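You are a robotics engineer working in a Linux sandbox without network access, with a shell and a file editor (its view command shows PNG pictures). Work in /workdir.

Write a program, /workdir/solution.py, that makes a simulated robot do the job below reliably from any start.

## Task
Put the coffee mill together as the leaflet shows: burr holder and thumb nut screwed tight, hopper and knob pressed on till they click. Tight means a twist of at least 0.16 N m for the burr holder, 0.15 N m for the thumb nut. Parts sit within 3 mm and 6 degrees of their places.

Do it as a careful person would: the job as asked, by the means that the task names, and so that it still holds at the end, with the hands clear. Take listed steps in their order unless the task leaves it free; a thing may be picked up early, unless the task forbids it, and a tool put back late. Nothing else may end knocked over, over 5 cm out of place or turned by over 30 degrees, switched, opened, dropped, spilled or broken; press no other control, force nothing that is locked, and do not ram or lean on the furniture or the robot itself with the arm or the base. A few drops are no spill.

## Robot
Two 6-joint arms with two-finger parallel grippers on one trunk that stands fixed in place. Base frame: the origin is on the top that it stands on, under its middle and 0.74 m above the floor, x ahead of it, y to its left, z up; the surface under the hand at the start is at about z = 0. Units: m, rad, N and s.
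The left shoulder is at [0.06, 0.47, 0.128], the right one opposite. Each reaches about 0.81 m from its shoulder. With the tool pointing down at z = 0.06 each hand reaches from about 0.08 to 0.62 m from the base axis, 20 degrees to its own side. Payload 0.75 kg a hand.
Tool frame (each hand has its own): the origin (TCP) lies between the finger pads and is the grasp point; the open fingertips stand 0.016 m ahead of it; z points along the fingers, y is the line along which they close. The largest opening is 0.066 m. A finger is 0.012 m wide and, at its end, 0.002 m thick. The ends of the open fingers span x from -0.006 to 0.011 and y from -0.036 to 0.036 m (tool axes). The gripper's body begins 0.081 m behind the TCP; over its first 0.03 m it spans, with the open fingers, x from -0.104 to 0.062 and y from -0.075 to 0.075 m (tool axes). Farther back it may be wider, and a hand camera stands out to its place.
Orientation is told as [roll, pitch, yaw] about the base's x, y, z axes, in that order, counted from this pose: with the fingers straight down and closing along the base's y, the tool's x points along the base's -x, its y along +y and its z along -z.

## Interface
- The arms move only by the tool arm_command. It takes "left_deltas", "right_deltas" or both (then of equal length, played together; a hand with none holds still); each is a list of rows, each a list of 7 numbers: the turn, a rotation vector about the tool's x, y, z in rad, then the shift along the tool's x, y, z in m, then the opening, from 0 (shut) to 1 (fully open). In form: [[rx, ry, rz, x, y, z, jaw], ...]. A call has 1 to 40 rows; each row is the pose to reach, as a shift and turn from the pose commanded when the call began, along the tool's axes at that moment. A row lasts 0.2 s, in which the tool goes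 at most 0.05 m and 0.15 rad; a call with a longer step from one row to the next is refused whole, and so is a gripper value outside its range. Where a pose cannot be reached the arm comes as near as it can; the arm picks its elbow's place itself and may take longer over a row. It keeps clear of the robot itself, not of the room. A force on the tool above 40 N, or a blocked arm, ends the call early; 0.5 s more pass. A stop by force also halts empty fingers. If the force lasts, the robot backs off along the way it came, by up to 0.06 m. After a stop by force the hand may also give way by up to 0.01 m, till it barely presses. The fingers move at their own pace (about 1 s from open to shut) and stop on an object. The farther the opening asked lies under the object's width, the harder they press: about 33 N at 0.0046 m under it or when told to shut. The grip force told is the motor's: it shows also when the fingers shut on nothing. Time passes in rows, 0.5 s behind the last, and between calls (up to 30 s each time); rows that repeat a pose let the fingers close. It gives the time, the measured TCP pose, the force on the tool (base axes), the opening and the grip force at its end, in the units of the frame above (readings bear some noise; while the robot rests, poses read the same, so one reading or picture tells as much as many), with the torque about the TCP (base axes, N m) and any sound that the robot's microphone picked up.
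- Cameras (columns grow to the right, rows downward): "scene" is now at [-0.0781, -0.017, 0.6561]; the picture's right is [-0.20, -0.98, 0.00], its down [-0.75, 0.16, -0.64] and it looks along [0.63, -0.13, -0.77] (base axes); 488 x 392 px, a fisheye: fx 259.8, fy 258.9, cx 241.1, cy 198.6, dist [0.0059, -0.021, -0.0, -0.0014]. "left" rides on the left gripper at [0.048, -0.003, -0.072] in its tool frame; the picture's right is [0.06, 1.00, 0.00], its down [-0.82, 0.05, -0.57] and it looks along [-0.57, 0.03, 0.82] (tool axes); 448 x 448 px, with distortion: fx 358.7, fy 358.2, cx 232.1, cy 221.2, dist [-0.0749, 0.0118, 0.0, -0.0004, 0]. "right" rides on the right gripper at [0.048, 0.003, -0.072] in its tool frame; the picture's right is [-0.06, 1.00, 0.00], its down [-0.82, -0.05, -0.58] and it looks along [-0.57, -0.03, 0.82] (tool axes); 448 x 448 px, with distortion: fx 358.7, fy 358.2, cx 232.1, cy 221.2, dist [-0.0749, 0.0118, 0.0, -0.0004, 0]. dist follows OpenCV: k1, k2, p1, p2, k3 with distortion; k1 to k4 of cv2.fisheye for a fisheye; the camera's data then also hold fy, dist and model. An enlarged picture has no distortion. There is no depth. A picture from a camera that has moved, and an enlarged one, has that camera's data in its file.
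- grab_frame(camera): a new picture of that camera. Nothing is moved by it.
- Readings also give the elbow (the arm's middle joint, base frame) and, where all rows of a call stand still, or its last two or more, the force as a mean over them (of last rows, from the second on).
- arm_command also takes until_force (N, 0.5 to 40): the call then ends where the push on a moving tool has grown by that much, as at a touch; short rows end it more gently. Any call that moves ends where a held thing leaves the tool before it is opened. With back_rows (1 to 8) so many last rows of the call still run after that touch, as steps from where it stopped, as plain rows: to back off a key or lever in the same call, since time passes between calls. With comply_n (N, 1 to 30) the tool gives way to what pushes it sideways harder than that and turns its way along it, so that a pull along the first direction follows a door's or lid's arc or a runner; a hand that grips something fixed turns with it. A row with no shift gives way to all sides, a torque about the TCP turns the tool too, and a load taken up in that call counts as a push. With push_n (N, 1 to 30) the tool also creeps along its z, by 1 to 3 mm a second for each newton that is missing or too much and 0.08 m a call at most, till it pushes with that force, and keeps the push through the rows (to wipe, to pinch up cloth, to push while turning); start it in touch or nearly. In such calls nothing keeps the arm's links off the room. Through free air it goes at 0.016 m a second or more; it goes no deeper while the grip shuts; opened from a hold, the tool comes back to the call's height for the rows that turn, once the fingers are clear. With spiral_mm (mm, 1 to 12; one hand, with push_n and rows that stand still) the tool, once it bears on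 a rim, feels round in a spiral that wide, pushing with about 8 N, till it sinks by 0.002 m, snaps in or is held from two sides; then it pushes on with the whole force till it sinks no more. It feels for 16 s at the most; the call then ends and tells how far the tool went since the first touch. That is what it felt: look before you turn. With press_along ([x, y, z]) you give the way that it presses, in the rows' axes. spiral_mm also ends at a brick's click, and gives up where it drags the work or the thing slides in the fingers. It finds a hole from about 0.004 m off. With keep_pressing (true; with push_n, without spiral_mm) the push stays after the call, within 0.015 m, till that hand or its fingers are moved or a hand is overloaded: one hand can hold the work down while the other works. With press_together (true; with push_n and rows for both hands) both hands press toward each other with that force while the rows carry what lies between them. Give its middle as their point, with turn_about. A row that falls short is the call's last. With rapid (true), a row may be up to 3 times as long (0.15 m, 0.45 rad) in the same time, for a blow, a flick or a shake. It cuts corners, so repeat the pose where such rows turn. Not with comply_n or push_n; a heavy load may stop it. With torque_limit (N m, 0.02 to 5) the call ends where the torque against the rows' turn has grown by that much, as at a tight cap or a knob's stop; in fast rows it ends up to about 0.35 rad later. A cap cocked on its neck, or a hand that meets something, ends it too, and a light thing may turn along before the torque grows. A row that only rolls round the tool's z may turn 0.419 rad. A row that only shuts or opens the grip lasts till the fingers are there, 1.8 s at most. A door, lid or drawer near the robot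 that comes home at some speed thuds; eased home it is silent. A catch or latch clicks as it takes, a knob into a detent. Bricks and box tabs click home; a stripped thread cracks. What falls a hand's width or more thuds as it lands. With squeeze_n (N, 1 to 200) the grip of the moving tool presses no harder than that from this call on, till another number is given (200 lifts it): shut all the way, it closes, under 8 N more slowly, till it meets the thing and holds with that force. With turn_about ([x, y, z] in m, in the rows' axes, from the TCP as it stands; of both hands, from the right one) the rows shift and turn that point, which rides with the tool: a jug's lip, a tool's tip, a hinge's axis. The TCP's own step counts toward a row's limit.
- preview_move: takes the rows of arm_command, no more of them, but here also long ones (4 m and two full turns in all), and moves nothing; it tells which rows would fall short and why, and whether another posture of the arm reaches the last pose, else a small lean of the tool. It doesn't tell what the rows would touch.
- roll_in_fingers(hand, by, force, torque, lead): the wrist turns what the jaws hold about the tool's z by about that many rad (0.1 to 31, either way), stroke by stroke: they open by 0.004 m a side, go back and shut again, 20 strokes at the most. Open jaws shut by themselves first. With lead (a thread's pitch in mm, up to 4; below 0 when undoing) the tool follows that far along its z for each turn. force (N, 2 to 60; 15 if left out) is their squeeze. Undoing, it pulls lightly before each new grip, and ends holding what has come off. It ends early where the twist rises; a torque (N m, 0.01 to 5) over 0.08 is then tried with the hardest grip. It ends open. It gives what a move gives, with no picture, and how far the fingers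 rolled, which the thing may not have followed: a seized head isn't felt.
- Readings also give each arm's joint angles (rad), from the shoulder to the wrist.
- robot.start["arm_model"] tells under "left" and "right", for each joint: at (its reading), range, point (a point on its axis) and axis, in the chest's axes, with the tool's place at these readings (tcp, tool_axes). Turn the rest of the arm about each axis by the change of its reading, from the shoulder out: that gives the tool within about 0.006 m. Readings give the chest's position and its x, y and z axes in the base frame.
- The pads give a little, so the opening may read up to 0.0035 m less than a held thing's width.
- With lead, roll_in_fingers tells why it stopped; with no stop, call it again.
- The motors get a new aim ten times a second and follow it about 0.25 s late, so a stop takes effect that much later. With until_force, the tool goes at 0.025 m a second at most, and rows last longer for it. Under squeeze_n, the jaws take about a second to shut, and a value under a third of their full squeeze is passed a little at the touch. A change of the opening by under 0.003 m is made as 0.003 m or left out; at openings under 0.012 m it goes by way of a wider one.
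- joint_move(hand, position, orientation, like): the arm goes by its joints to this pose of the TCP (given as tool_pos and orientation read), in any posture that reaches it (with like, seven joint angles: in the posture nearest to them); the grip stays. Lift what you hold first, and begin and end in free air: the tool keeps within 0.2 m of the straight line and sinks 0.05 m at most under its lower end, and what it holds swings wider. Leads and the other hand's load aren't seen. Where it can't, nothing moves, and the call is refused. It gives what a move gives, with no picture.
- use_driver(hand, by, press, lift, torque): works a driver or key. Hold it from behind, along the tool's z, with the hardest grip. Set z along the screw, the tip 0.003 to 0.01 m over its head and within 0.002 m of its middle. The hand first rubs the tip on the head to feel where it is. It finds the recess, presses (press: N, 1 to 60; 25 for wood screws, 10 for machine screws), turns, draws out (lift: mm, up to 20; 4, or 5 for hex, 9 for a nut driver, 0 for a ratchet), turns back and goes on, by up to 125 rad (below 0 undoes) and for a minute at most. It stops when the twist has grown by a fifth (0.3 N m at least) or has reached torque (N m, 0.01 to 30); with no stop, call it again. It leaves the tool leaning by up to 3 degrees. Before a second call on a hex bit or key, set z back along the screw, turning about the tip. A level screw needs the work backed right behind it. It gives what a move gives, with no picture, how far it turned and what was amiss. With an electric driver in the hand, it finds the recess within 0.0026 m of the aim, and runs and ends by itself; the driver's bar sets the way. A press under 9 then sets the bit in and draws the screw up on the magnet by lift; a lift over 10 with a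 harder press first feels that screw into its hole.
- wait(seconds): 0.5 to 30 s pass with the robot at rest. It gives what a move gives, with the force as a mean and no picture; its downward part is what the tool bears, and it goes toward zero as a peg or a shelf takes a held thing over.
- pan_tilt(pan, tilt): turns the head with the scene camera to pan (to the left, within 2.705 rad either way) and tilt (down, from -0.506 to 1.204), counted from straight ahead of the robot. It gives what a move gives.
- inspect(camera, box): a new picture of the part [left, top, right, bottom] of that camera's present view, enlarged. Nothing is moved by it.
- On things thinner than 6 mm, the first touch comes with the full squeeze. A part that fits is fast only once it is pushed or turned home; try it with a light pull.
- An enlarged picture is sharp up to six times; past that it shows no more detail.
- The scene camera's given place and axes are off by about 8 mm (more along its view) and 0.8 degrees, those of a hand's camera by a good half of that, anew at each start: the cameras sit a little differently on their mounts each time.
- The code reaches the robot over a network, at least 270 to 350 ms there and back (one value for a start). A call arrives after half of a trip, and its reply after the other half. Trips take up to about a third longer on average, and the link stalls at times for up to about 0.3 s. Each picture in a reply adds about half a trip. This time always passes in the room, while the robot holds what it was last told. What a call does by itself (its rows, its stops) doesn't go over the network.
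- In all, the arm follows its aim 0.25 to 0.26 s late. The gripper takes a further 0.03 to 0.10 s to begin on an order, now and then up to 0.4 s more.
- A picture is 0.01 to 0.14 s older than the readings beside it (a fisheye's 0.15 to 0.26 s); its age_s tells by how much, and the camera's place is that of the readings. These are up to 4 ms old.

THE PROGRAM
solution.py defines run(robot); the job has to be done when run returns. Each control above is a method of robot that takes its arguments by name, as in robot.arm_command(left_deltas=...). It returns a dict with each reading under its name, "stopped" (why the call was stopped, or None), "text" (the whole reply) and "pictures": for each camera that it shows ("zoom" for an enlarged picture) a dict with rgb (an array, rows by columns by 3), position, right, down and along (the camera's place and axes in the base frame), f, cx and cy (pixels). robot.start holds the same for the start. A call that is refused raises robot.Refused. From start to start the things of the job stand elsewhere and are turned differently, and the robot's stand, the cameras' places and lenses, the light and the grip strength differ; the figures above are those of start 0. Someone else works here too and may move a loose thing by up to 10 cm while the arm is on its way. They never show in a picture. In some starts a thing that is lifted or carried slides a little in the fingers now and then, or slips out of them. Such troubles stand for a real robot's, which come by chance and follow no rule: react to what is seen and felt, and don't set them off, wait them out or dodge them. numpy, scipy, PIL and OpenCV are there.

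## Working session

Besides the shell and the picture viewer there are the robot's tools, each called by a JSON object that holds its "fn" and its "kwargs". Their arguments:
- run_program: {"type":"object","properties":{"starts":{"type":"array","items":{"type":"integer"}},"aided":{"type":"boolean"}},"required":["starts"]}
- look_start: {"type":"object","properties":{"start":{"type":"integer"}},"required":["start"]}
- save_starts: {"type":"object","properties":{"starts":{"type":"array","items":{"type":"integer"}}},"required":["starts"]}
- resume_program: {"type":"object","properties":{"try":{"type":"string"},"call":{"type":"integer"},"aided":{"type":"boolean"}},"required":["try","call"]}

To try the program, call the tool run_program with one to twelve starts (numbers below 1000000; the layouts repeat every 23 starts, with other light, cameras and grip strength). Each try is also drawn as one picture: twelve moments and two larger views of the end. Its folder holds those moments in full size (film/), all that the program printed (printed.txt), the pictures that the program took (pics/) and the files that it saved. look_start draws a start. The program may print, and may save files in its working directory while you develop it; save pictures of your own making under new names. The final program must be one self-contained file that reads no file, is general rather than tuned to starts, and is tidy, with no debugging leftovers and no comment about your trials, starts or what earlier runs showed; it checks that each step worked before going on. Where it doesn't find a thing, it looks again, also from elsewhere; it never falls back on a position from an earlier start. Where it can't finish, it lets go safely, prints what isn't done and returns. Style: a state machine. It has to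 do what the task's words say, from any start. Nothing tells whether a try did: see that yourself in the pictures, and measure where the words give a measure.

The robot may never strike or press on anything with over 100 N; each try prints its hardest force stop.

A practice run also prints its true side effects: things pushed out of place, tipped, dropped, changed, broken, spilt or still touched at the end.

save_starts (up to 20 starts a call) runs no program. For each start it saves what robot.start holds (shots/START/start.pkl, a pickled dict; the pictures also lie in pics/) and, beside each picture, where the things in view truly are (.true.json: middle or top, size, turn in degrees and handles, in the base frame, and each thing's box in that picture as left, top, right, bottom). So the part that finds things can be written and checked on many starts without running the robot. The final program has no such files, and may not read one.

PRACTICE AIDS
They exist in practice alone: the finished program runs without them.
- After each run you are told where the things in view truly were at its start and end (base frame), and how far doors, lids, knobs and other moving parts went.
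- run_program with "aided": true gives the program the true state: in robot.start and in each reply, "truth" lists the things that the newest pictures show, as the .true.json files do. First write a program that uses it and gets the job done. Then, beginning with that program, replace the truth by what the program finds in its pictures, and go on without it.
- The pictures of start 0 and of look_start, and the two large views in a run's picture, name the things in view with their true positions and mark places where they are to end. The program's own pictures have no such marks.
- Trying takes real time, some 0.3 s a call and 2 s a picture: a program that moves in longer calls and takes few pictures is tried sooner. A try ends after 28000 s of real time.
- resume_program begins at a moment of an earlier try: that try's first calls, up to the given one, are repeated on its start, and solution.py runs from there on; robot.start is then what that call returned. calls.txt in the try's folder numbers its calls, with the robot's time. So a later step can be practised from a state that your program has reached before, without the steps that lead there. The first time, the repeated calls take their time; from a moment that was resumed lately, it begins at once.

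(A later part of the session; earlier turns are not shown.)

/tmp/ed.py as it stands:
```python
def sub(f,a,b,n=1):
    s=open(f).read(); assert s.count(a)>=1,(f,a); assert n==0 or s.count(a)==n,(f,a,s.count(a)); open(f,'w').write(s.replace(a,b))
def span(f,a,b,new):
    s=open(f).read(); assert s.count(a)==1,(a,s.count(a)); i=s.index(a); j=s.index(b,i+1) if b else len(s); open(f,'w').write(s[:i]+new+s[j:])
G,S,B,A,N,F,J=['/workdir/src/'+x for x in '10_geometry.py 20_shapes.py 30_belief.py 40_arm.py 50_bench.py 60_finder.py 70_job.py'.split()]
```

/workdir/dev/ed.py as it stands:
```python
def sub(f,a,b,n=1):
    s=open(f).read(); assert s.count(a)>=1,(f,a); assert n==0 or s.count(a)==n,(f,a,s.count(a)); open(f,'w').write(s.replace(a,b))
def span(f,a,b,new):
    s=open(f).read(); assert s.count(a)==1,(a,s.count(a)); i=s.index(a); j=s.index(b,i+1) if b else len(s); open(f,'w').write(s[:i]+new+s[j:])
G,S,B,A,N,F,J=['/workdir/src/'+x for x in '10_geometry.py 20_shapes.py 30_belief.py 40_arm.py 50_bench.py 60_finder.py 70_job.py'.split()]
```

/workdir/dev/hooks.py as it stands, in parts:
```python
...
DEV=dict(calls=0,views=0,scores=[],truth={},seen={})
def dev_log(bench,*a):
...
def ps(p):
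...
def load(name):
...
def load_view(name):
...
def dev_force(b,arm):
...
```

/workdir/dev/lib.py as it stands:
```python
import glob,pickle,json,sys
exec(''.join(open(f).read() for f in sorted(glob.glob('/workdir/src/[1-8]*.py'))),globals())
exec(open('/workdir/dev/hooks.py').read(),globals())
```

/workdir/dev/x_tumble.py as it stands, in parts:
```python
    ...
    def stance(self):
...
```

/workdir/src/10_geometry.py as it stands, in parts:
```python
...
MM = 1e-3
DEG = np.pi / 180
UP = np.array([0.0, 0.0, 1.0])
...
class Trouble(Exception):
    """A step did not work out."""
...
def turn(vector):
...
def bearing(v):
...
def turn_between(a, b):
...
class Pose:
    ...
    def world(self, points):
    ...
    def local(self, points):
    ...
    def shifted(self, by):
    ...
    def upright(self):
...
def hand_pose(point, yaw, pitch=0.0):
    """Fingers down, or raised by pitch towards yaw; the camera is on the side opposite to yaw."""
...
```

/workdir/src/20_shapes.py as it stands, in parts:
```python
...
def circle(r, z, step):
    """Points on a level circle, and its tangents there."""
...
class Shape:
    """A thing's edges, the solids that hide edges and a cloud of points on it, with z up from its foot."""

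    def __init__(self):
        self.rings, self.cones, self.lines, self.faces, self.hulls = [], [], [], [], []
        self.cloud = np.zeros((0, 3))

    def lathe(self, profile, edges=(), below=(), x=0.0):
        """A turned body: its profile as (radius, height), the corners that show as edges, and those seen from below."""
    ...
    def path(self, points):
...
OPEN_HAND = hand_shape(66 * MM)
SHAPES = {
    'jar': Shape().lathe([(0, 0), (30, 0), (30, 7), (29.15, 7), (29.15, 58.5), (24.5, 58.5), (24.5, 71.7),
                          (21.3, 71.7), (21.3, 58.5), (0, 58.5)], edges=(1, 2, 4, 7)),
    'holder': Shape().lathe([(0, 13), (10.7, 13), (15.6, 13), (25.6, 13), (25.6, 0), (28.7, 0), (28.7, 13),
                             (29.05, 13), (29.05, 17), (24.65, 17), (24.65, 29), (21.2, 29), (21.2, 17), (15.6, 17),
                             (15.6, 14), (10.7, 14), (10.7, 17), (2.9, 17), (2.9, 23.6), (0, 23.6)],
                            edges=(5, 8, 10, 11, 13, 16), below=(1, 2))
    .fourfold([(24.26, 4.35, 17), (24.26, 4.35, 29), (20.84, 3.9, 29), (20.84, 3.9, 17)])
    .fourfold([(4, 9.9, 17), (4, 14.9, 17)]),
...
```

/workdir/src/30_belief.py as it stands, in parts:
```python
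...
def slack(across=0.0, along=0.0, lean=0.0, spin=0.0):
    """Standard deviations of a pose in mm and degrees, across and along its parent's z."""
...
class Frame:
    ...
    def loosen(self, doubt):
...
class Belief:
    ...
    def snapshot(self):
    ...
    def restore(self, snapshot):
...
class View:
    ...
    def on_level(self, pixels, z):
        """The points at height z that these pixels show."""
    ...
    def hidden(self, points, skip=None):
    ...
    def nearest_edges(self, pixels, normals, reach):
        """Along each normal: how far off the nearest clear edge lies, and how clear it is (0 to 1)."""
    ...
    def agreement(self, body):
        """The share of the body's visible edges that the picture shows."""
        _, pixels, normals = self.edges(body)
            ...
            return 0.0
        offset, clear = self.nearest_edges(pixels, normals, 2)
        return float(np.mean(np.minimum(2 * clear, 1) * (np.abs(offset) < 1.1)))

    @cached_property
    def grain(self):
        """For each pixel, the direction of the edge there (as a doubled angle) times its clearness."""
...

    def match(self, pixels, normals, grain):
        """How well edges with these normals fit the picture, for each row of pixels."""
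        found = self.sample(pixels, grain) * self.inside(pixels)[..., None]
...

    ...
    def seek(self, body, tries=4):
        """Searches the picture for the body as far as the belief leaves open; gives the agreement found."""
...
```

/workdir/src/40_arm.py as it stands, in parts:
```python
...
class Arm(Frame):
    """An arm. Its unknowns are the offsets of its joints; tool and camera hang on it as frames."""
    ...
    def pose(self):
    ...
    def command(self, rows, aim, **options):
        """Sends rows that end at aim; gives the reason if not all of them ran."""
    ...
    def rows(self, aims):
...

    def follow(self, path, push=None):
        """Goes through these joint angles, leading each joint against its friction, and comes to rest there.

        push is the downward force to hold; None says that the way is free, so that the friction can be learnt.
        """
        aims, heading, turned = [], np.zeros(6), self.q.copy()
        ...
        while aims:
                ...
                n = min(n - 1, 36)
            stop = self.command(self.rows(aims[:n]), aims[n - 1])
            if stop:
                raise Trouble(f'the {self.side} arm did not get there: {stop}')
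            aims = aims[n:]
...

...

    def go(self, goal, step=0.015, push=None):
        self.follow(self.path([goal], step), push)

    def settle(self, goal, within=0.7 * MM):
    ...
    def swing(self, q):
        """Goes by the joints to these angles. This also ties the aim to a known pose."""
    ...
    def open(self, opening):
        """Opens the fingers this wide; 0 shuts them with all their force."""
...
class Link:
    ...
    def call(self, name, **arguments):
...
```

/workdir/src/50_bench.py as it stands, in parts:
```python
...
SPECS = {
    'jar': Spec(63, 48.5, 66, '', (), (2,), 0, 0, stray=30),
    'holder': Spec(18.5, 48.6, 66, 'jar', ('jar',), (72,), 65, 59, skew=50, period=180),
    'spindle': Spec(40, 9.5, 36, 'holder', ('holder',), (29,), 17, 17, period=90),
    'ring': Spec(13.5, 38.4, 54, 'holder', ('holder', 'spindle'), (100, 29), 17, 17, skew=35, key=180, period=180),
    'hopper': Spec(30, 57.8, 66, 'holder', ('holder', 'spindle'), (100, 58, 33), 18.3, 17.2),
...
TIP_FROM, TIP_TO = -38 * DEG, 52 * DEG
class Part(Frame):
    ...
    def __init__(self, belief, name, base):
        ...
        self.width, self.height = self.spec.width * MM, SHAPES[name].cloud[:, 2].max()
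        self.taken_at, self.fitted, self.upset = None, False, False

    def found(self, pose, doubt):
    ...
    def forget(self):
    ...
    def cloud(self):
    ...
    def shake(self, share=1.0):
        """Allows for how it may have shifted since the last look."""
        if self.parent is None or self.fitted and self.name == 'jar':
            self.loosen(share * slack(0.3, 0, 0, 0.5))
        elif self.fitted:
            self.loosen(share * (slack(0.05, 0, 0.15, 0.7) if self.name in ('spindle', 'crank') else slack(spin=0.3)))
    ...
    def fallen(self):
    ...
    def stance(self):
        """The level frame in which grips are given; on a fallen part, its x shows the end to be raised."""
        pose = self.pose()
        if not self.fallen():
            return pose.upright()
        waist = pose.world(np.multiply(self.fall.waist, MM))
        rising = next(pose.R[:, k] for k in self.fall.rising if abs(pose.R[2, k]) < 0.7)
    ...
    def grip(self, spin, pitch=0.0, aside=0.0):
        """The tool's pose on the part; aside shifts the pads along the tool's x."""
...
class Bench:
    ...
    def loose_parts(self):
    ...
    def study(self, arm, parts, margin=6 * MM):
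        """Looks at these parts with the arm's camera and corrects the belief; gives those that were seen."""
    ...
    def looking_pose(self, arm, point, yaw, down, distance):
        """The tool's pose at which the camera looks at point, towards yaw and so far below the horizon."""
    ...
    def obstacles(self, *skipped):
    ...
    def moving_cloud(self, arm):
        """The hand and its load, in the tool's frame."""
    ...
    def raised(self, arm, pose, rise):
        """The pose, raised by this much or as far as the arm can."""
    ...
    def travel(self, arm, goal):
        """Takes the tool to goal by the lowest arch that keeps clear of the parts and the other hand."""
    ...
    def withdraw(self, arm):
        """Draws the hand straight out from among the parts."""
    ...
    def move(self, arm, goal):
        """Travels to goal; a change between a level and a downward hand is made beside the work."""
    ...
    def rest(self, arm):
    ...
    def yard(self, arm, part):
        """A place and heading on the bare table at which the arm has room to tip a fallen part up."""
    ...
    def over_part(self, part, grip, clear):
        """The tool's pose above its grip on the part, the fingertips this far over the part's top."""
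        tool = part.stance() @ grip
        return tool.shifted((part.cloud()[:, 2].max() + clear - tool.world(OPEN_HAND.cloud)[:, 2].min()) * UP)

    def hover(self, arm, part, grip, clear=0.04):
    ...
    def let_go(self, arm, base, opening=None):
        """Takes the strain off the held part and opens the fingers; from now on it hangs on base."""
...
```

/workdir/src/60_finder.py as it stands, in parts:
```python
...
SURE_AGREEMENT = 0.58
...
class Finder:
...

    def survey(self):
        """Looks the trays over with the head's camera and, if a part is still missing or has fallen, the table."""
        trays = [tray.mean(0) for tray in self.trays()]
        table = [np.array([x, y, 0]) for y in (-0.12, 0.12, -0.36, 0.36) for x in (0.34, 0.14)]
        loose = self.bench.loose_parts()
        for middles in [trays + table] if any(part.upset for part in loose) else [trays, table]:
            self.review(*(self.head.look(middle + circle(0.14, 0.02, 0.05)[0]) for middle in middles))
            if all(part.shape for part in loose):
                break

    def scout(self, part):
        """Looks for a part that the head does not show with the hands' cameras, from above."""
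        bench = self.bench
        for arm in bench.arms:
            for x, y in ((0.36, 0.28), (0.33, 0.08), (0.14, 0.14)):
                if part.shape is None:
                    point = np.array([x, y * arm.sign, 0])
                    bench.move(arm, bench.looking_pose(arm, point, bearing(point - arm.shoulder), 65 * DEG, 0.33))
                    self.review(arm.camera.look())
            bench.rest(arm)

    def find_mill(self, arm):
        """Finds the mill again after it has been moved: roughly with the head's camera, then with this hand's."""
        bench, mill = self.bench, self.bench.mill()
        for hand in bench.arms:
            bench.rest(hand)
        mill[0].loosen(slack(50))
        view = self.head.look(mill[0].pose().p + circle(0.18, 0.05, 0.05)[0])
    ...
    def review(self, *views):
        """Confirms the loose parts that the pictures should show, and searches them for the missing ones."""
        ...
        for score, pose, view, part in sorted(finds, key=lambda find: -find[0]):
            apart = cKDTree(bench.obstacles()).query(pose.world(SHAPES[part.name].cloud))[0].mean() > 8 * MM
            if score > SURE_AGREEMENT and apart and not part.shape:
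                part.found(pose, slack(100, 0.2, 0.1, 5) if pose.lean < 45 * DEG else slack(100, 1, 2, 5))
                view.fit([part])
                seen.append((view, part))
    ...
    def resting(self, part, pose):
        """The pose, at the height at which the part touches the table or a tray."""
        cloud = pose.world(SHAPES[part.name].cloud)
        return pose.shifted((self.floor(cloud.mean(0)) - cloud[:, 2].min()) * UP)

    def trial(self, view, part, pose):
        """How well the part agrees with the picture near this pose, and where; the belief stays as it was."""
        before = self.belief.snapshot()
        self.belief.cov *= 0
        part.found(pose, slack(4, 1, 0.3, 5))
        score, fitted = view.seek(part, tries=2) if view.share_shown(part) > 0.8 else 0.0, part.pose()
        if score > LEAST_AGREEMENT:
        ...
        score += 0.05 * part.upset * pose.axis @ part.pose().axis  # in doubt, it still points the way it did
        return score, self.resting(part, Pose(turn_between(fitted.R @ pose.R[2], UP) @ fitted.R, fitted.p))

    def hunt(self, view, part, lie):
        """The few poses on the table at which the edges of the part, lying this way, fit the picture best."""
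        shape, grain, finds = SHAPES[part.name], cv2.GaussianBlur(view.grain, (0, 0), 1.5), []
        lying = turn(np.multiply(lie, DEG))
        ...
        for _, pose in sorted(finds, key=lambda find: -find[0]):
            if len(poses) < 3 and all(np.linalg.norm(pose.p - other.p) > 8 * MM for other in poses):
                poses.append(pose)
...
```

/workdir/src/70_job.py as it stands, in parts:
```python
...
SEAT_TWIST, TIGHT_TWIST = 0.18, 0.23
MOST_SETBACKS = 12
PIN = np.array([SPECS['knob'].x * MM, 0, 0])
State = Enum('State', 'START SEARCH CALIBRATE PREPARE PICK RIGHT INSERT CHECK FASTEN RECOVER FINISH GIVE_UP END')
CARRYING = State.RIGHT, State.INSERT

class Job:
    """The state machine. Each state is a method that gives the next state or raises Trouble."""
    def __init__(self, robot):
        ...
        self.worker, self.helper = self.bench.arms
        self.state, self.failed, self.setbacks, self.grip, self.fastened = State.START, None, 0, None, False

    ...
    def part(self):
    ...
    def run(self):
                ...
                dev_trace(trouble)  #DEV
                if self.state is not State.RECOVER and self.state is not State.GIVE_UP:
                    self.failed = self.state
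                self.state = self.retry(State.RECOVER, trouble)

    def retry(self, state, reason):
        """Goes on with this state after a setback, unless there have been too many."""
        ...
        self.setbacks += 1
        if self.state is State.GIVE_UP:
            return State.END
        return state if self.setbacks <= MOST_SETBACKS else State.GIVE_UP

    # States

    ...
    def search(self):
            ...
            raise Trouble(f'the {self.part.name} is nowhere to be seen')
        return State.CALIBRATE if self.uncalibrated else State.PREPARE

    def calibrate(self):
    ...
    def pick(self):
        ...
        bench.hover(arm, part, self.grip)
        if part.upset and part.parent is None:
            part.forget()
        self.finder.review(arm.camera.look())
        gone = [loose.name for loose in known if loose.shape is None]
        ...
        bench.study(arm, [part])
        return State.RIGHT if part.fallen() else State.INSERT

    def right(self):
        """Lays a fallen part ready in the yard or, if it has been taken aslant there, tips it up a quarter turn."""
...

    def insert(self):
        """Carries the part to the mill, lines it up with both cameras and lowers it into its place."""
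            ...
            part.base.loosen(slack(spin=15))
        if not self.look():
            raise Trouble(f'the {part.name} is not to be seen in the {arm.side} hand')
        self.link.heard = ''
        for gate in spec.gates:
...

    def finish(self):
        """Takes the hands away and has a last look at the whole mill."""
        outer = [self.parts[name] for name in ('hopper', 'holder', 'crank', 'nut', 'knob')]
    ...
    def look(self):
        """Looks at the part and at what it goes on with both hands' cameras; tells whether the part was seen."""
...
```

View /tmp/m.png

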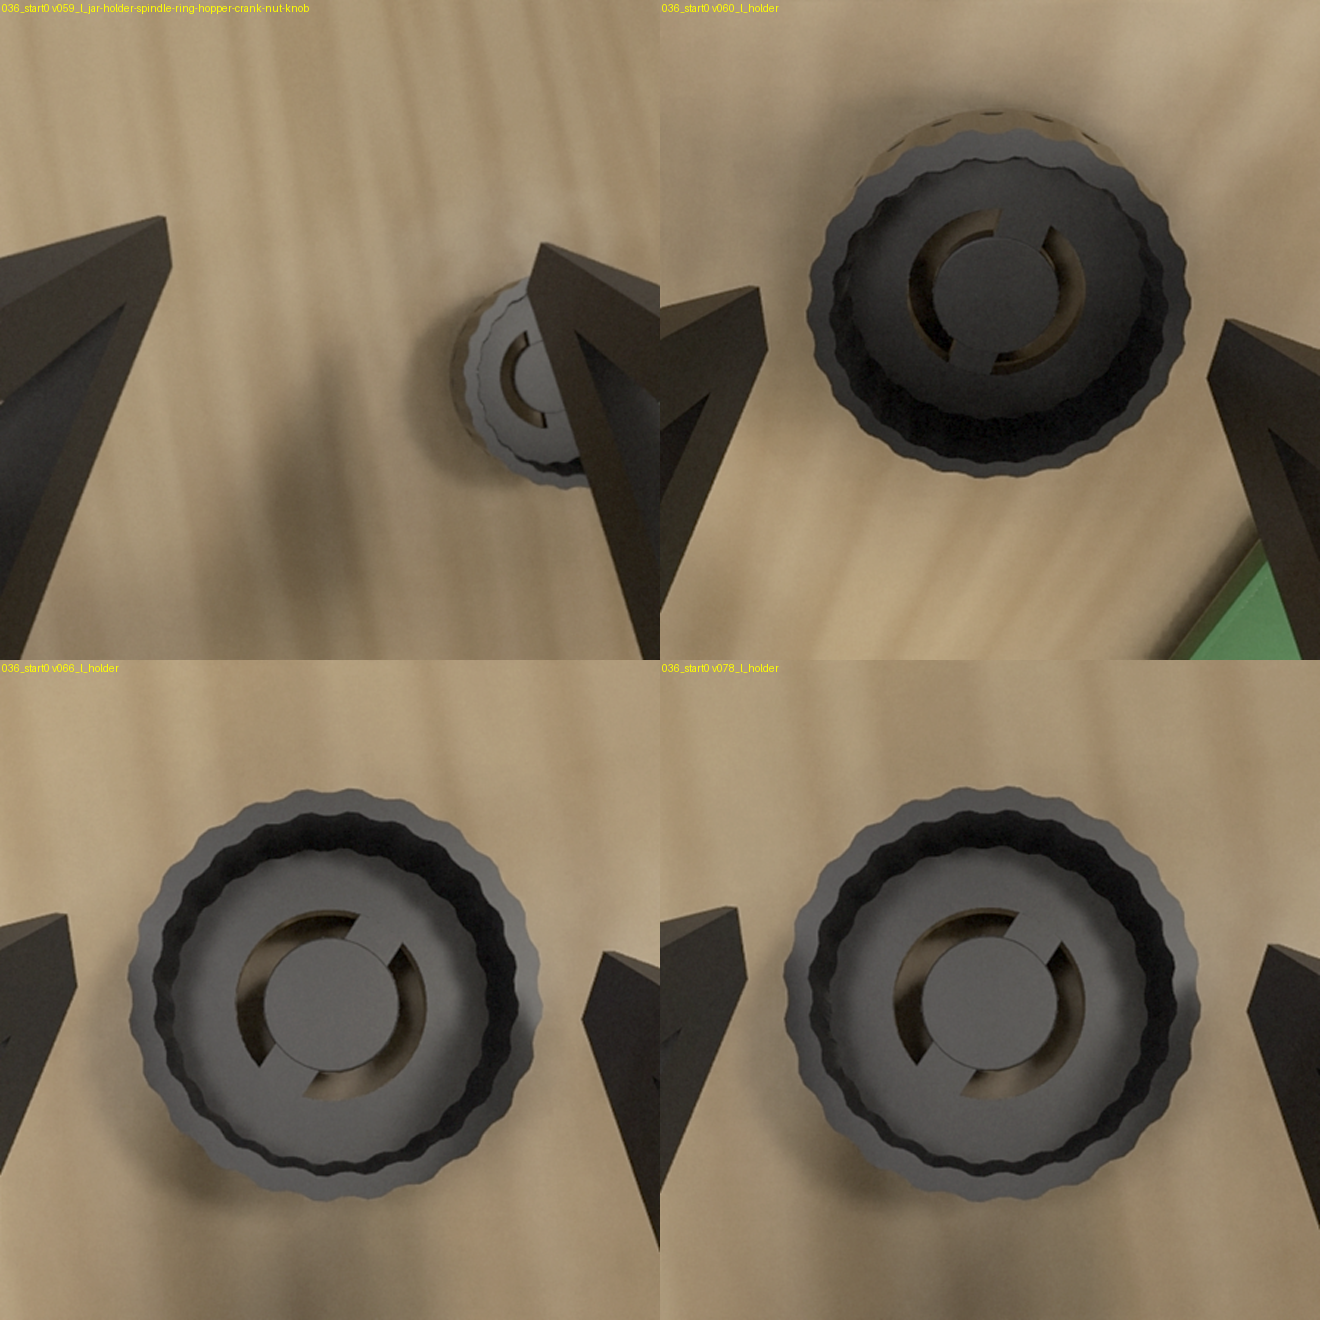

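```bash
cd /workdir; grep -l "has left" runs/*/log.txt; for f in $(grep -l "has left" runs/02[89]*/log.txt runs/03*/log.txt); do echo == $f; grep -B4 -A3 "has left" $f | cut -c1-220; done
```

```text
runs/029_start29/log.txt
runs/030_start31/log.txt
runs/030_start37/log.txt
runs/030_start40/log.txt
runs/035_start0/log.txt
== runs/029_start29/log.txt
[ 69  189.5]     v029_r holder:0.68
[ 69  189.5] STATE INSERT holder right cpu 60
[ 70  193.4] travel right 2 3.0 [156.8, 0.3, 119.2] lean [-0.1, 0.1] yaw 179.8
[ 71] stopped: stopped in row 17 (right hand): the held thing left the tool; the commanded pose is now the measured one heard: None
[ 72  199.3] TROUBLE the holder has left the right hand
[ 72  199.3] STATE RECOVER holder right cpu 60
[ 74  202.6] STATE CHECK holder right cpu 60
[ 74  202.6] STATE PREPARE holder right cpu 60
== runs/030_start31/log.txt
[336  724.4] width crank 0.018 31.1
[337  724.4]     v132_r crank:0.93
[337  724.4] STATE INSERT crank right cpu 168
[338] stopped: stopped in row 6 (right hand): the held thing left the tool; the commanded pose is now the measured one heard: None
[339  728.2] TROUBLE the crank has left the right hand
[339  728.2] STATE RECOVER crank right cpu 168
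[341  731.3] STATE CHECK crank right cpu 168
[341  731.3] STATE PREPARE crank right cpu 168
== runs/030_start37/log.txt
[401  966.0] width nut 0.0227 26.1
[402  966.0]     v154_l nut:0.89
[402  966.0] STATE INSERT nut left cpu 267
[403] stopped: stopped in row 6 (left hand): the held thing left the tool; the commanded pose is now the measured one heard: None
[404  970.4] TROUBLE the nut has left the left hand
[404  970.4] STATE RECOVER nut left cpu 267
[406  973.6] STATE CHECK nut left cpu 267
[406  973.6] STATE PREPARE nut left cpu 267
== runs/030_start40/log.txt
[ 35   98.0]     v016_r jar:0.84
[ 35   98.0] STATE INSERT jar right cpu 22
[ 35   98.0] travel right 1 5.0 [161.4, 0.0, 94.9] lean [0.2, -0.2] yaw 179.9
[ 36] stopped: stopped in row 9 (right hand): the held thing left the tool; the commanded pose is now the measured one heard: None
[ 37  103.5] TROUBLE the jar has left the right hand
[ 37  103.5] STATE RECOVER jar right cpu 22
[ 39  106.9] STATE CHECK jar right cpu 22
[ 39  106.9] STATE PREPARE jar right cpu 22
== runs/035_start0/log.txt
[ 83  267.2]     v038_l holder:0.84
[ 84  271.0] travel left 1 5.0 [100.0, 230.0, 60.4] lean [-22.6, -39.1] yaw 60.0
[ 87  281.4]     v039_l holder:0.81
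[ 88] stopped: stopped in row 4 (left hand): the held thing left the tool; the commanded pose is now the measured one heard: None
[ 89  286.3] XTROUBLE the holder has left the left hand
[ 90  288.4] travel left 1 5.0 [320.0, 300.0, 250.0] lean [0.0, 0.0] yaw 145.6
[ 94  300.3] finds holder:0.45@352,138
[ 94  300.3]     v040_s ring:0.95 nut:0.97 knob:1.00 spin(ring):-2/0.82/0.79
```

```bash
cd /workdir; cp -r src src_036; python3 - <<'E'
exec(open('dev/ed.py').read())
# wavy underside of the holder
sub(S,'''    def __init__(self):
        self.rings, self.cones, self.lines, self.faces, self.hulls = [], [], [], [], []
        self.cloud = np.zeros((0, 3))
''','''    def __init__(self, waves=0.0):
        self.rings, self.cones, self.lines, self.faces, self.hulls = [], [], [], [], []
        self.cloud = np.zeros((0, 3))
        self.waves = waves * MM  # how far the edges of its underside stray from being round
''')
sub(S,"""    'holder': Shape().lathe([(0, 13), (10.7, 13), (15.6, 13), (25.6, 13), (25.6, 0), (28.7, 0), (28.7, 13),
                             (29.05, 13), (29.05, 17), (24.65, 17), (24.65, 29), (21.2, 29), (21.2, 17), (15.6, 17),
                             (15.6, 14), (10.7, 14), (10.7, 17), (2.9, 17), (2.9, 23.6), (0, 23.6)],
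                            edges=(5, 8, 10, 11, 13, 16), below=(1, 2))
""","""    'holder': Shape(waves=0.55)
    .lathe([(0, 13), (10.7, 13), (15.6, 13), (25.6, 13), (25.6, 0), (28.7, 0), (28.7, 13), (29.05, 13), (29.05, 17),
            (24.65, 17), (24.65, 29), (21.2, 29), (21.2, 17), (15.6, 17), (15.6, 14), (10.7, 14), (10.7, 17),
            (2.9, 17), (2.9, 23.6), (0, 23.6)], edges=(5, 8, 10, 11, 13, 16), below=(1, 2, 4))
""")
sub(B,'''        offset, clear = self.nearest_edges(pixels, normals, 2)
        return float(np.mean(np.minimum(2 * clear, 1) * (np.abs(offset) < 1.1)))
''','''        offset, clear = self.nearest_edges(pixels, normals, 2)
        eye = body.pose().local(self.pose().p)
        within = max(1.1, body.shape.waves * (eye[2] < 0) * self.focal[0] / np.linalg.norm(eye))
        return float(np.mean(np.minimum(2 * clear, 1) * (np.abs(offset) < within)))
''')
E
cat > /tmp/t_h.py <<'E'
exec(open('/workdir/dev/lib.py').read())
for n in (48,60,61,62,63,64,65,66,77,78,89,90):
    b,v=load_view(glob.glob(f'runs/036_start0/views/v{n:03d}_*.pkl')[0]); part=b.parts['holder']
    if part.shape is None: part.found(part.pose(),slack(3,1,1,5))
    else: b.belief.restore(v.before) if v.before else 0
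    part.loosen(slack(2,1,1,5)); s=v.seek(part); print(n,round(s,2),ps(part.pose()),np.degrees(part.pose().lean).round())
E
python3 /tmp/t_h.py 2>&1 | tail -20
```

```text
48 0.85 [96.2, 223.0, 29.7] lean [-0.4, -0.9] yaw 149.8 179.0
60 0.91 [152.5, 188.6, 29.4] lean [0.8, -1.0] yaw -0.4 179.0
61 0.92 [152.6, 188.7, 29.3] lean [0.8, -1.0] yaw -0.3 179.0
62 0.91 [152.4, 188.7, 29.1] lean [0.6, -0.8] yaw 0.1 179.0
63 0.91 [152.4, 188.5, 29.1] lean [0.4, -1.5] yaw -0.5 178.0
64 0.89 [101.9, 233.4, 58.5] lean [-0.3, -1.6] yaw -44.8 178.0
65 0.85 [101.0, 232.4, 29.8] lean [-0.4, -0.3] yaw -45.2 179.0
66 0.88 [101.0, 232.1, 29.4] lean [-0.5, 0.9] yaw 0.1 179.0
77 0.81 [101.4, 232.1, 29.3] lean [0.5, 0.9] yaw 0.0 179.0
78 0.89 [100.8, 231.9, 29.4] lean [-0.4, 1.6] yaw 0.2 178.0
89 0.83 [101.3, 232.1, 29.3] lean [0.5, 0.9] yaw 0.0 179.0
90 0.92 [100.6, 231.6, 29.2] lean [-0.5, 1.0] yaw 0.3 179.0
```

```bash
cd /workdir; cat > /tmp/t_r.py <<'E'
exec(open('/workdir/dev/lib.py').read())
b,v=load_view(glob.glob(f'runs/036_start0/views/v048_*.pkl')[0])
arm=b.arms[0]
for x in (0.04,0.1,0.16,0.24,0.32,0.4,0.5):
    s=''
    for y in (0,0.1,0.2,0.3,0.4,0.5,0.58):
        p=np.array([x,y,0]); 
        try:
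            g=b.looking_pose(arm,p,bearing(p-arm.shoulder),65*DEG,0.3)
            c=g@arm.camera.value; off=np.linalg.norm(np.cross(p-c.p,c.axis)); s+=f' | {g.p[0]:.2f},{g.p[1]:.2f},{g.p[2]:.2f} {off*1000:3.0f}'
        except Trouble: s+=' | '+'-'*18
    print(x,s)
print(hand_pose((0,0,0),0,0.3).R)
E
python3 /tmp/t_r.py
```

```text
0.04  | 0.04,0.09,0.20   0 | 0.04,0.19,0.20   0 | 0.04,0.29,0.20   0 | 0.04,0.39,0.20   0 | 0.06,0.49,0.20   0 | 0.10,0.43,0.20   0 | 0.06,0.49,0.20   0
0.1  | 0.09,0.09,0.20   0 | 0.08,0.19,0.20   0 | 0.08,0.29,0.20   0 | 0.07,0.39,0.20   0 | 0.05,0.48,0.20   0 | 0.03,0.44,0.20   0 | 0.07,0.49,0.20   0
0.16  | 0.13,0.09,0.20   0 | 0.13,0.19,0.20   0 | 0.12,0.29,0.20   0 | 0.11,0.38,0.20   0 | 0.08,0.45,0.20   0 | 0.07,0.47,0.20   0 | 0.10,0.51,0.20   0
0.24  | 0.20,0.09,0.20   0 | 0.19,0.18,0.20   0 | 0.18,0.27,0.20   0 | 0.17,0.36,0.20   0 | 0.15,0.43,0.20   0 | 0.15,0.48,0.20   0 | 0.16,0.53,0.20   0
0.32  | 0.27,0.08,0.20   0 | 0.26,0.17,0.20   0 | 0.25,0.26,0.20   0 | 0.24,0.35,0.20   0 | 0.23,0.42,0.20   0 | 0.23,0.48,0.20   0 | 0.24,0.54,0.20   0
0.4  | 0.34,0.07,0.20   0 | 0.33,0.16,0.20   0 | 0.32,0.25,0.20   0 | 0.31,0.34,0.20   0 | 0.31,0.41,0.20   0 | 0.31,0.49,0.20   0 | 0.31,0.55,0.20   0
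0.5  | 0.40,0.10,0.20  41 | 0.42,0.16,0.20   0 | 0.42,0.24,0.20   0 | 0.41,0.33,0.20   0 | 0.41,0.41,0.20   0 | 0.41,0.49,0.20   0 | 0.41,0.55,0.20   0
[[-0.96  0.    0.3 ]
 [ 0.    1.    0.  ]
 [-0.3   0.   -0.96]]
```

```bash
cd /workdir; python3 - <<'E'
exec(open('dev/ed.py').read())
# --- arm: gentle descent
sub(A,'''    def follow(self, path, push=None):
        """Goes through these joint angles, leading each joint against its friction, and comes to rest there.

        push is the downward force to hold; None says that the way is free, so that the friction can be learnt.
        """''','''    def follow(self, path, push=None, **stops):
        """Goes through these joint angles, leading each joint against its friction, and comes to rest there.

        push is the downward force to hold; None says that the way is free, so that the friction can be learnt.
        With stops (until_force), the move may end early.
        """''')
sub(A,'''            stop = self.command(self.rows(aims[:n]), aims[n - 1])
            if stop:
''','''            stop = self.command(self.rows(aims[:n]), aims[n - 1], **stops)
            if stop and stops:
                return
            if stop:
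''')
sub(A,'''    def go(self, goal, step=0.015, push=None):
        self.follow(self.path([goal], step), push)
''','''    def go(self, goal, step=0.015, push=None, **stops):
        self.follow(self.path([goal], step), push, **stops)
''')
# --- part
sub(N,'''        if self.parent is None or self.fitted and self.name == 'jar':
            self.loosen(share * slack(0.3, 0, 0, 0.5))
''','''        if self.parent is None and self.upset:
            self.loosen(share * slack(0.3, 0.2, 0.4, 0.5))
        elif self.parent is None or self.fitted and self.name == 'jar':
            self.loosen(share * slack(0.3, 0, 0, 0.5))
''')
sub(N,'''        """The level frame in which grips are given; on a fallen part, its x shows the end to be raised."""
        pose = self.pose()
        if not self.fallen():
            return pose.upright()
''','''        """The frame in which grips are given; on a fallen part it is level, and its x shows the end to be raised."""
        pose = self.pose()
        if not self.fallen():
            return pose.upright() if self.parent or pose.lean < 4 * DEG else pose
''')
sub(N,'''        tool = part.stance() @ grip
        return tool.shifted((part.cloud()[:, 2].max() + clear - tool.world(OPEN_HAND.cloud)[:, 2].min()) * UP)
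''','''        stance = part.stance()
        rise = stance.local(part.cloud())[:, 2].max() + clear - grip.world(OPEN_HAND.cloud)[:, 2].min()
        return stance @ grip.shifted(rise * UP)
''')
sub(N,"self.taken_at, self.fitted, self.upset = None, False, False","self.taken_at, self.fitted, self.upset, self.not_at = None, False, False, []")
# --- finder
span(F,'    def survey(self):','    def find_mill','''    def survey(self):
        """Looks with the head's camera where a part was dropped, at the trays and at the table, till all are found."""
        loose = self.bench.loose_parts()
        dropped = [part.pose().p * [1, 1, 0] for part in loose if part.upset and not part.shape]
        trays = [tray.mean(0) for tray in self.trays()]
        table = [np.array([x, y, 0]) for y in (-0.12, 0.12, -0.36, 0.36) for x in (0.34, 0.14)]
        for middles in filter(None, (dropped, trays, table)):
            self.review(*(self.head.look(middle + circle(0.14, 0.02, 0.05)[0]) for middle in middles))
            if all(part.shape for part in loose):
                break

    def peer(self, arm, point, radius):
        """Looks round this point from above with the arm's camera."""
        out = (point - arm.shoulder)[:2]
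        yaw = bearing(out) - arm.sign * 70 * DEG * (np.linalg.norm(out) < 0.33)
        self.bench.move(arm, self.bench.looking_pose(arm, point, yaw, 65 * DEG, 0.32))
        self.review(arm.camera.look(point + circle(radius, 0, 0.05)[0]))

    def scout(self, part):
        """Looks for a part that the head does not show with the hands' cameras."""
        for arm in self.bench.arms:
            for x, y in ((0.36, 0.28), (0.33, 0.08), (0.14, 0.14)):
                if part.shape is None:
                    self.peer(arm, np.array([x, y * arm.sign, 0]), 0.2)
            self.bench.rest(arm)

''')
sub(F,'''            apart = cKDTree(bench.obstacles()).query(pose.world(SHAPES[part.name].cloud))[0].mean() > 8 * MM
            if score > SURE_AGREEMENT and apart and not part.shape:
                part.found(pose, slack(100, 0.2, 0.1, 5) if pose.lean < 45 * DEG else slack(100, 1, 2, 5))
''','''            cloud = pose.world(SHAPES[part.name].cloud)
            apart = cKDTree(bench.obstacles()).query(cloud)[0].mean() > 8 * MM
            mistaken = view.camera is self.head and any(np.linalg.norm(cloud.mean(0) - p) < 0.03 for p in part.not_at)
            if score > SURE_AGREEMENT and apart and not mistaken and not part.shape:
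                part.found(pose, slack(100, 2, 2, 5) if part.upset else slack(100, 0.2, 0.1, 5))
''')
sub(F,'''        """How well the part agrees with the picture near this pose, and where; the belief stays as it was."""
        before = self.belief.snapshot()
        self.belief.cov *= 0
        part.found(pose, slack(4, 1, 0.3, 5))
''','''        """How well the part agrees with the picture near this pose, and where; the belief stays as it was."""
        before, may_lean = self.belief.snapshot(), part.upset and view.camera is not self.head
        self.belief.cov *= 0
        part.found(pose, slack(4, 2, 5, 5) if may_lean else slack(4, 1, 0.3, 5))
''')
sub(F,'''        return score, self.resting(part, Pose(turn_between(fitted.R @ pose.R[2], UP) @ fitted.R, fitted.p))
''','''        flat = turn_between(fitted.R @ pose.R[2], UP)
        return score, self.resting(part, fitted if flat[2, 2] < np.cos(4 * DEG) else Pose(flat @ fitted.R, fitted.p))
''')
# --- job
sub(J,"State = Enum('State', 'START SEARCH CALIBRATE PREPARE PICK RIGHT INSERT CHECK FASTEN RECOVER FINISH GIVE_UP END')\nCARRYING = State.RIGHT, State.INSERT",
"State = Enum('State', 'START SEARCH CALIBRATE PREPARE PICK INSERT CHECK FASTEN FINISH '\n                      'RECOVER EXAMINE SET_DOWN GIVE_UP END')\nCARRYING = State.SET_DOWN, State.INSERT")
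sub(J,'''        return State.CALIBRATE if self.uncalibrated else State.PREPARE
''','''        return State.CALIBRATE if self.uncalibrated else State.EXAMINE if self.part.upset else State.PREPARE
''')
sub(J,'''        if part.upset and part.parent is None:
            part.forget()
''','')
sub(J,"return State.RIGHT if part.fallen() else State.INSERT","return State.SET_DOWN if part.fallen() else State.INSERT")
span(J,'    def right(self):','    def insert(self):','')
sub(J,'''        if not self.look():
            raise Trouble(f'the {part.name} is not to be seen in the {arm.side} hand')
''','''        if not self.look():
            return self.retry(State.SET_DOWN, f'the {part.name} has turned in the {arm.side} hand')
''')
sub(J,'''    def finish(self):
''','''    def examine(self):
        """Has a close look at a part that may have fallen over, to tell how it lies."""
        part, middle = self.part, self.part.cloud().mean(0)
        part.forget()
        self.finder.peer(min(self.bench.arms, key=lambda arm: np.linalg.norm(middle - arm.shoulder)), middle, 0.1)
        if part.shape is None:
            part.not_at = part.not_at[-1:] + [middle] * (self.last is State.SEARCH)
            return self.retry(State.SEARCH, f'the {part.name} is not where it seemed to be')
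        return State.PREPARE

    def set_down(self):
        """Lays the held part in the yard; if it has been taken aslant there, it is tipped up by a quarter turn."""
        bench, arm, part = self.bench, self.worker, self.part
        pitch = -np.arcsin(self.grip.R[2, 0])
        turned = abs(pitch) < 0.1 and self.grip.R[0, 0] > 0
        tool = bench.yard(arm, part) @ hand_pose((0, 0, 0), np.pi * turned, TIP_TO if pitch < -0.1 else pitch)

        def over_table(cloud, clear):
            return tool.shifted((clear - tool.world(cloud)[:, 2].min()) * UP)

        arm.go(bench.raised(arm, arm.tool.pose(), 0.03), step=0.01, push=0)
        bench.travel(arm, over_table(bench.moving_cloud(arm), 0.05))
        part.loosen(slack(2, 2, 4, 4))
        if bench.study(arm, [part]):
            arm.go(over_table(bench.moving_cloud(arm), 6 * MM))
            goal = over_table(bench.moving_cloud(arm), -1 * MM)
        else:
            goal = over_table(arm.tool.shape.cloud, 3 * MM)
        arm.go(goal, step=0.004, push=0, until_force=TOUCH)
        dev_log(bench, 'set down', ps(part.pose()), dev_force(bench, arm))  #DEV
        part.upset = True
        bench.let_go(arm, None)
        bench.withdraw(arm)
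        return self.retry(State.EXAMINE, f'the {part.name} has to be taken anew')

    def finish(self):
''')
sub(J,"MOST_SETBACKS = 12\n","TOUCH = 18  # N, more than the joints' friction shows\nMOST_SETBACKS = 12\n")
E
grep -n "self.last\|not_at" src/*
```

```text
src/50_bench.py:62:        self.taken_at, self.fitted, self.upset, self.not_at = None, False, False, []
src/60_finder.py:117:            mistaken = view.camera is self.head and any(np.linalg.norm(cloud.mean(0) - p) < 0.03 for p in part.not_at)
src/70_job.py:218:            part.not_at = part.not_at[-1:] + [middle] * (self.last is State.SEARCH)
```

```bash
cd /workdir; python3 - <<'E'
exec(open('dev/ed.py').read())
sub(F,"mistaken = view.camera is self.head and any(np.linalg.norm(cloud.mean(0) - p) < 0.03 for p in part.not_at)\n            if score > SURE_AGREEMENT and apart and not mistaken and not part.shape:",
"mistaken = view.camera is self.head and sum(np.linalg.norm(cloud.mean(0) - p) < 0.03 for p in part.not_at) > 1\n            if score > SURE_AGREEMENT and apart and not mistaken and not part.shape:")
sub(F,'''    def peer(self, arm, point, radius):
        """Looks round this point from above with the arm's camera."""
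        out = (point - arm.shoulder)[:2]
        yaw = bearing(out) - arm.sign * 70 * DEG * (np.linalg.norm(out) < 0.33)
''','''    def peer(self, arm, point, radius, aside=0.0):
        """Looks round this point from above with the arm's camera; near the shoulder, the hand keeps in front of it."""
        out = (point - arm.shoulder)[:2]
        yaw = bearing(out) - arm.sign * (aside + 70 * DEG * (np.linalg.norm(out) < 0.33))
''')
sub(J,'''        part.forget()
        self.finder.peer(min(self.bench.arms, key=lambda arm: np.linalg.norm(middle - arm.shoulder)), middle, 0.1)
        if part.shape is None:
            part.not_at = part.not_at[-1:] + [middle] * (self.last is State.SEARCH)
''','''        arm = min(self.bench.arms, key=lambda arm: np.linalg.norm(middle - arm.shoulder))
        part.forget()
        self.finder.peer(arm, middle, 0.1, len(part.not_at) % 2 * 40 * DEG)
        if part.shape is None:
            part.not_at.append(middle)
''')
sub(J,'''                if self.state is not State.RECOVER and self.state is not State.GIVE_UP:
                    self.failed = self.state
                self.state''','''                self.state''')
sub(J,'''        if self.state is State.GIVE_UP:
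            return State.END
''','''        if self.state is State.GIVE_UP:
            return State.END
        if self.state is not State.RECOVER:
            self.failed = self.state
''')
E
cat > dev/x_drop.py <<'E'
# drops every part once, early in its carry
_command,_insert=Arm.command,Job.insert
DEV['dropped']=set()
def command(self,rows,aim,**o):
    k=DEV.get('drop_in')
    if k is None or not self.load: return _command(self,rows,aim,**o)
    if k>=len(rows):
        DEV['drop_in']=k-len(rows); return _command(self,rows,aim,**o)
    DEV['drop_in']=None
    jaw=min(1,(self.width+0.008)/0.066)
    self.link.call('arm_command',**{self.side+'_deltas':[[*r,self.jaw if i<k else jaw] for i,r in enumerate(rows[:k+3])]}); self.swing(self.q)
    dev_log(DEV['job'].bench,'XDROP',self.load.name,ps(self.load.pose()))
    return _command(self,[[0]*6]*2,self.aim)
def insert(job):
    DEV['job']=job; part=job.part
    if part.name not in DEV['dropped'] and part.name in DEV.get('drop',SPECS):
        DEV['dropped'].add(part.name)
        rng=np.random.default_rng(int(abs(part.pose().p[0])*1e7)); DEV['drop_in']=int(rng.integers(3,15))
    try: return _insert(job)
    finally: DEV['drop_in']=None
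Arm.command,Job.insert=command,insert
_state=dev_state
def dev_state(job):
    if job.to_do and job.part.upset and job.state in (State.PREPARE,State.EXAMINE):
        part=job.part; t=DEV['truth'].get(part.name); c=part.cloud()
        if t: dev_log(job.bench,'RESULT',part.name,part.shape is not None,np.round((c.min(0)+c.max(0))*500),f'lean {np.degrees(part.pose().lean):.0f} truth',np.round(np.multiply(t['centre'],1000)),t['tilt'])
    _state(job)
E
python3 dev/build.py dev/x_drop.py; python3 dev/t_hunt.py 036_start1:48:ring 036_start1:83:ring 036_start0:48:holder 036_start0:31:holder 036_start0:25:holder
```

```text
2050 lines
036_start1:48:ring left  | (0, 0, 0) 0.49@104,237 y7 | (90, 0, 0) 0.02@84,181 y112 | (180, 0, 0) 0.86@103,238 y106 truth [0.105, 0.238, 0.042] 179 107.0 9s
036_start1:83:ring left  | (0, 0, 0) 0.46@103,237 y128 | (90, 0, 0) 0.14@201,121 y-47 | (180, 0, 0) 0.79@103,237 y8 truth [0.105, 0.238, 0.042] 179 107.0 9s
036_start0:48:holder left  | (0, 0, 0) 0.45@99,220 y46 | (90, 0, 0) 0.01@113,46 y-80 | (180, 0, 0) 0.86@95,224 y8 truth [0.1, 0.221, 0.015] 180 -1.0 10s
036_start0:31:holder left  | (0, 0, 0) 0.34@329,161 y96 | (90, 0, 0) 0.03@116,45 y-79 | (180, 0, 0) 0.37@325,159 y152 truth [0.114, 0.217, 0.03] 90 -31.0 10s
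036_start0:25:holder left  | (0, 0, 0) 0.79@100,232 y56 | (90, 0, 0) 0.03@113,76 y-80 | (180, 0, 0) 0.53@97,236 y168 truth [0.104, 0.23, 0.015] 0 -75.0 10s
```

```bash
cd /workdir; python3 - <<'E'
exec(open('dev/ed.py').read())
sub(B,'''    def match(self, pixels, normals, grain):
''','''    def strange_grain(self):
        """The grain, softened, without the things that the belief knows of."""
        us, vs = (np.arange(0, size, 4.0) for size in self.size)
        known = self.hidden(self.on_level(np.array(list(product(vs, us)))[:, ::-1], 0)).reshape(len(vs), len(us))
        known = cv2.resize(cv2.dilate(known.astype(np.float32), np.ones((3, 3))), self.rgb.shape[1::-1])
        return cv2.GaussianBlur(self.grain, (0, 0), 1.5) * (1 - known[..., None])

    def match(self, pixels, normals, grain):
''')
sub(F,"cv2.GaussianBlur(view.grain, (0, 0), 1.5), []","view.strange_grain(), []")
E
python3 dev/t_hunt.py 036_start1:32:ring 036_start0:31:holder 036_start0:25:holder 036_start1:42:ring
```

```text
036_start1:32:ring left  | (0, 0, 0) 0.35@264,79 y8 | (90, 0, 0) 0.85@106,223 y148 | (180, 0, 0) 0.35@235,105 y96 truth [0.114, 0.235, 0.02] 90 149.0 10s
036_start0:31:holder left  | (0, 0, 0) 0.29@115,211 y33 | (90, 0, 0) 0.86@104,205 y149 | (180, 0, 0) 0.33@93,215 y72 truth [0.114, 0.217, 0.03] 90 -31.0 13s
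036_start0:25:holder left  | (0, 0, 0) 0.79@100,232 y56 | (90, 0, 0) 0.45@83,252 y26 | (180, 0, 0) 0.53@97,236 y168 truth [0.104, 0.23, 0.015] 0 -75.0 15s
036_start1:42:ring scene  | (0, 0, 0) 0.47@55,510 y25 | (90, 0, 0) 0.62@171,549 y67 | (180, 0, 0) 0.48@112,233 y96 truth [0.114, 0.235, 0.02] 90 149.0 6s
```

```bash
cd /workdir; sed -i 's/if len(poses) < 3 and all/if len(poses) < (6 if part.upset else 3) and all/' src/60_finder.py; python3 dev/t_hunt.py 036_start1:42:ring; python3 dev/build.py dev/x_drop.py
```

```text
036_start1:42:ring scene  | (0, 0, 0) 0.50@303,398 y168 | (90, 0, 0) 0.62@171,549 y67 | (180, 0, 0) 0.48@112,233 y96 truth [0.114, 0.235, 0.02] 90 149.0 7s
2057 lines
```

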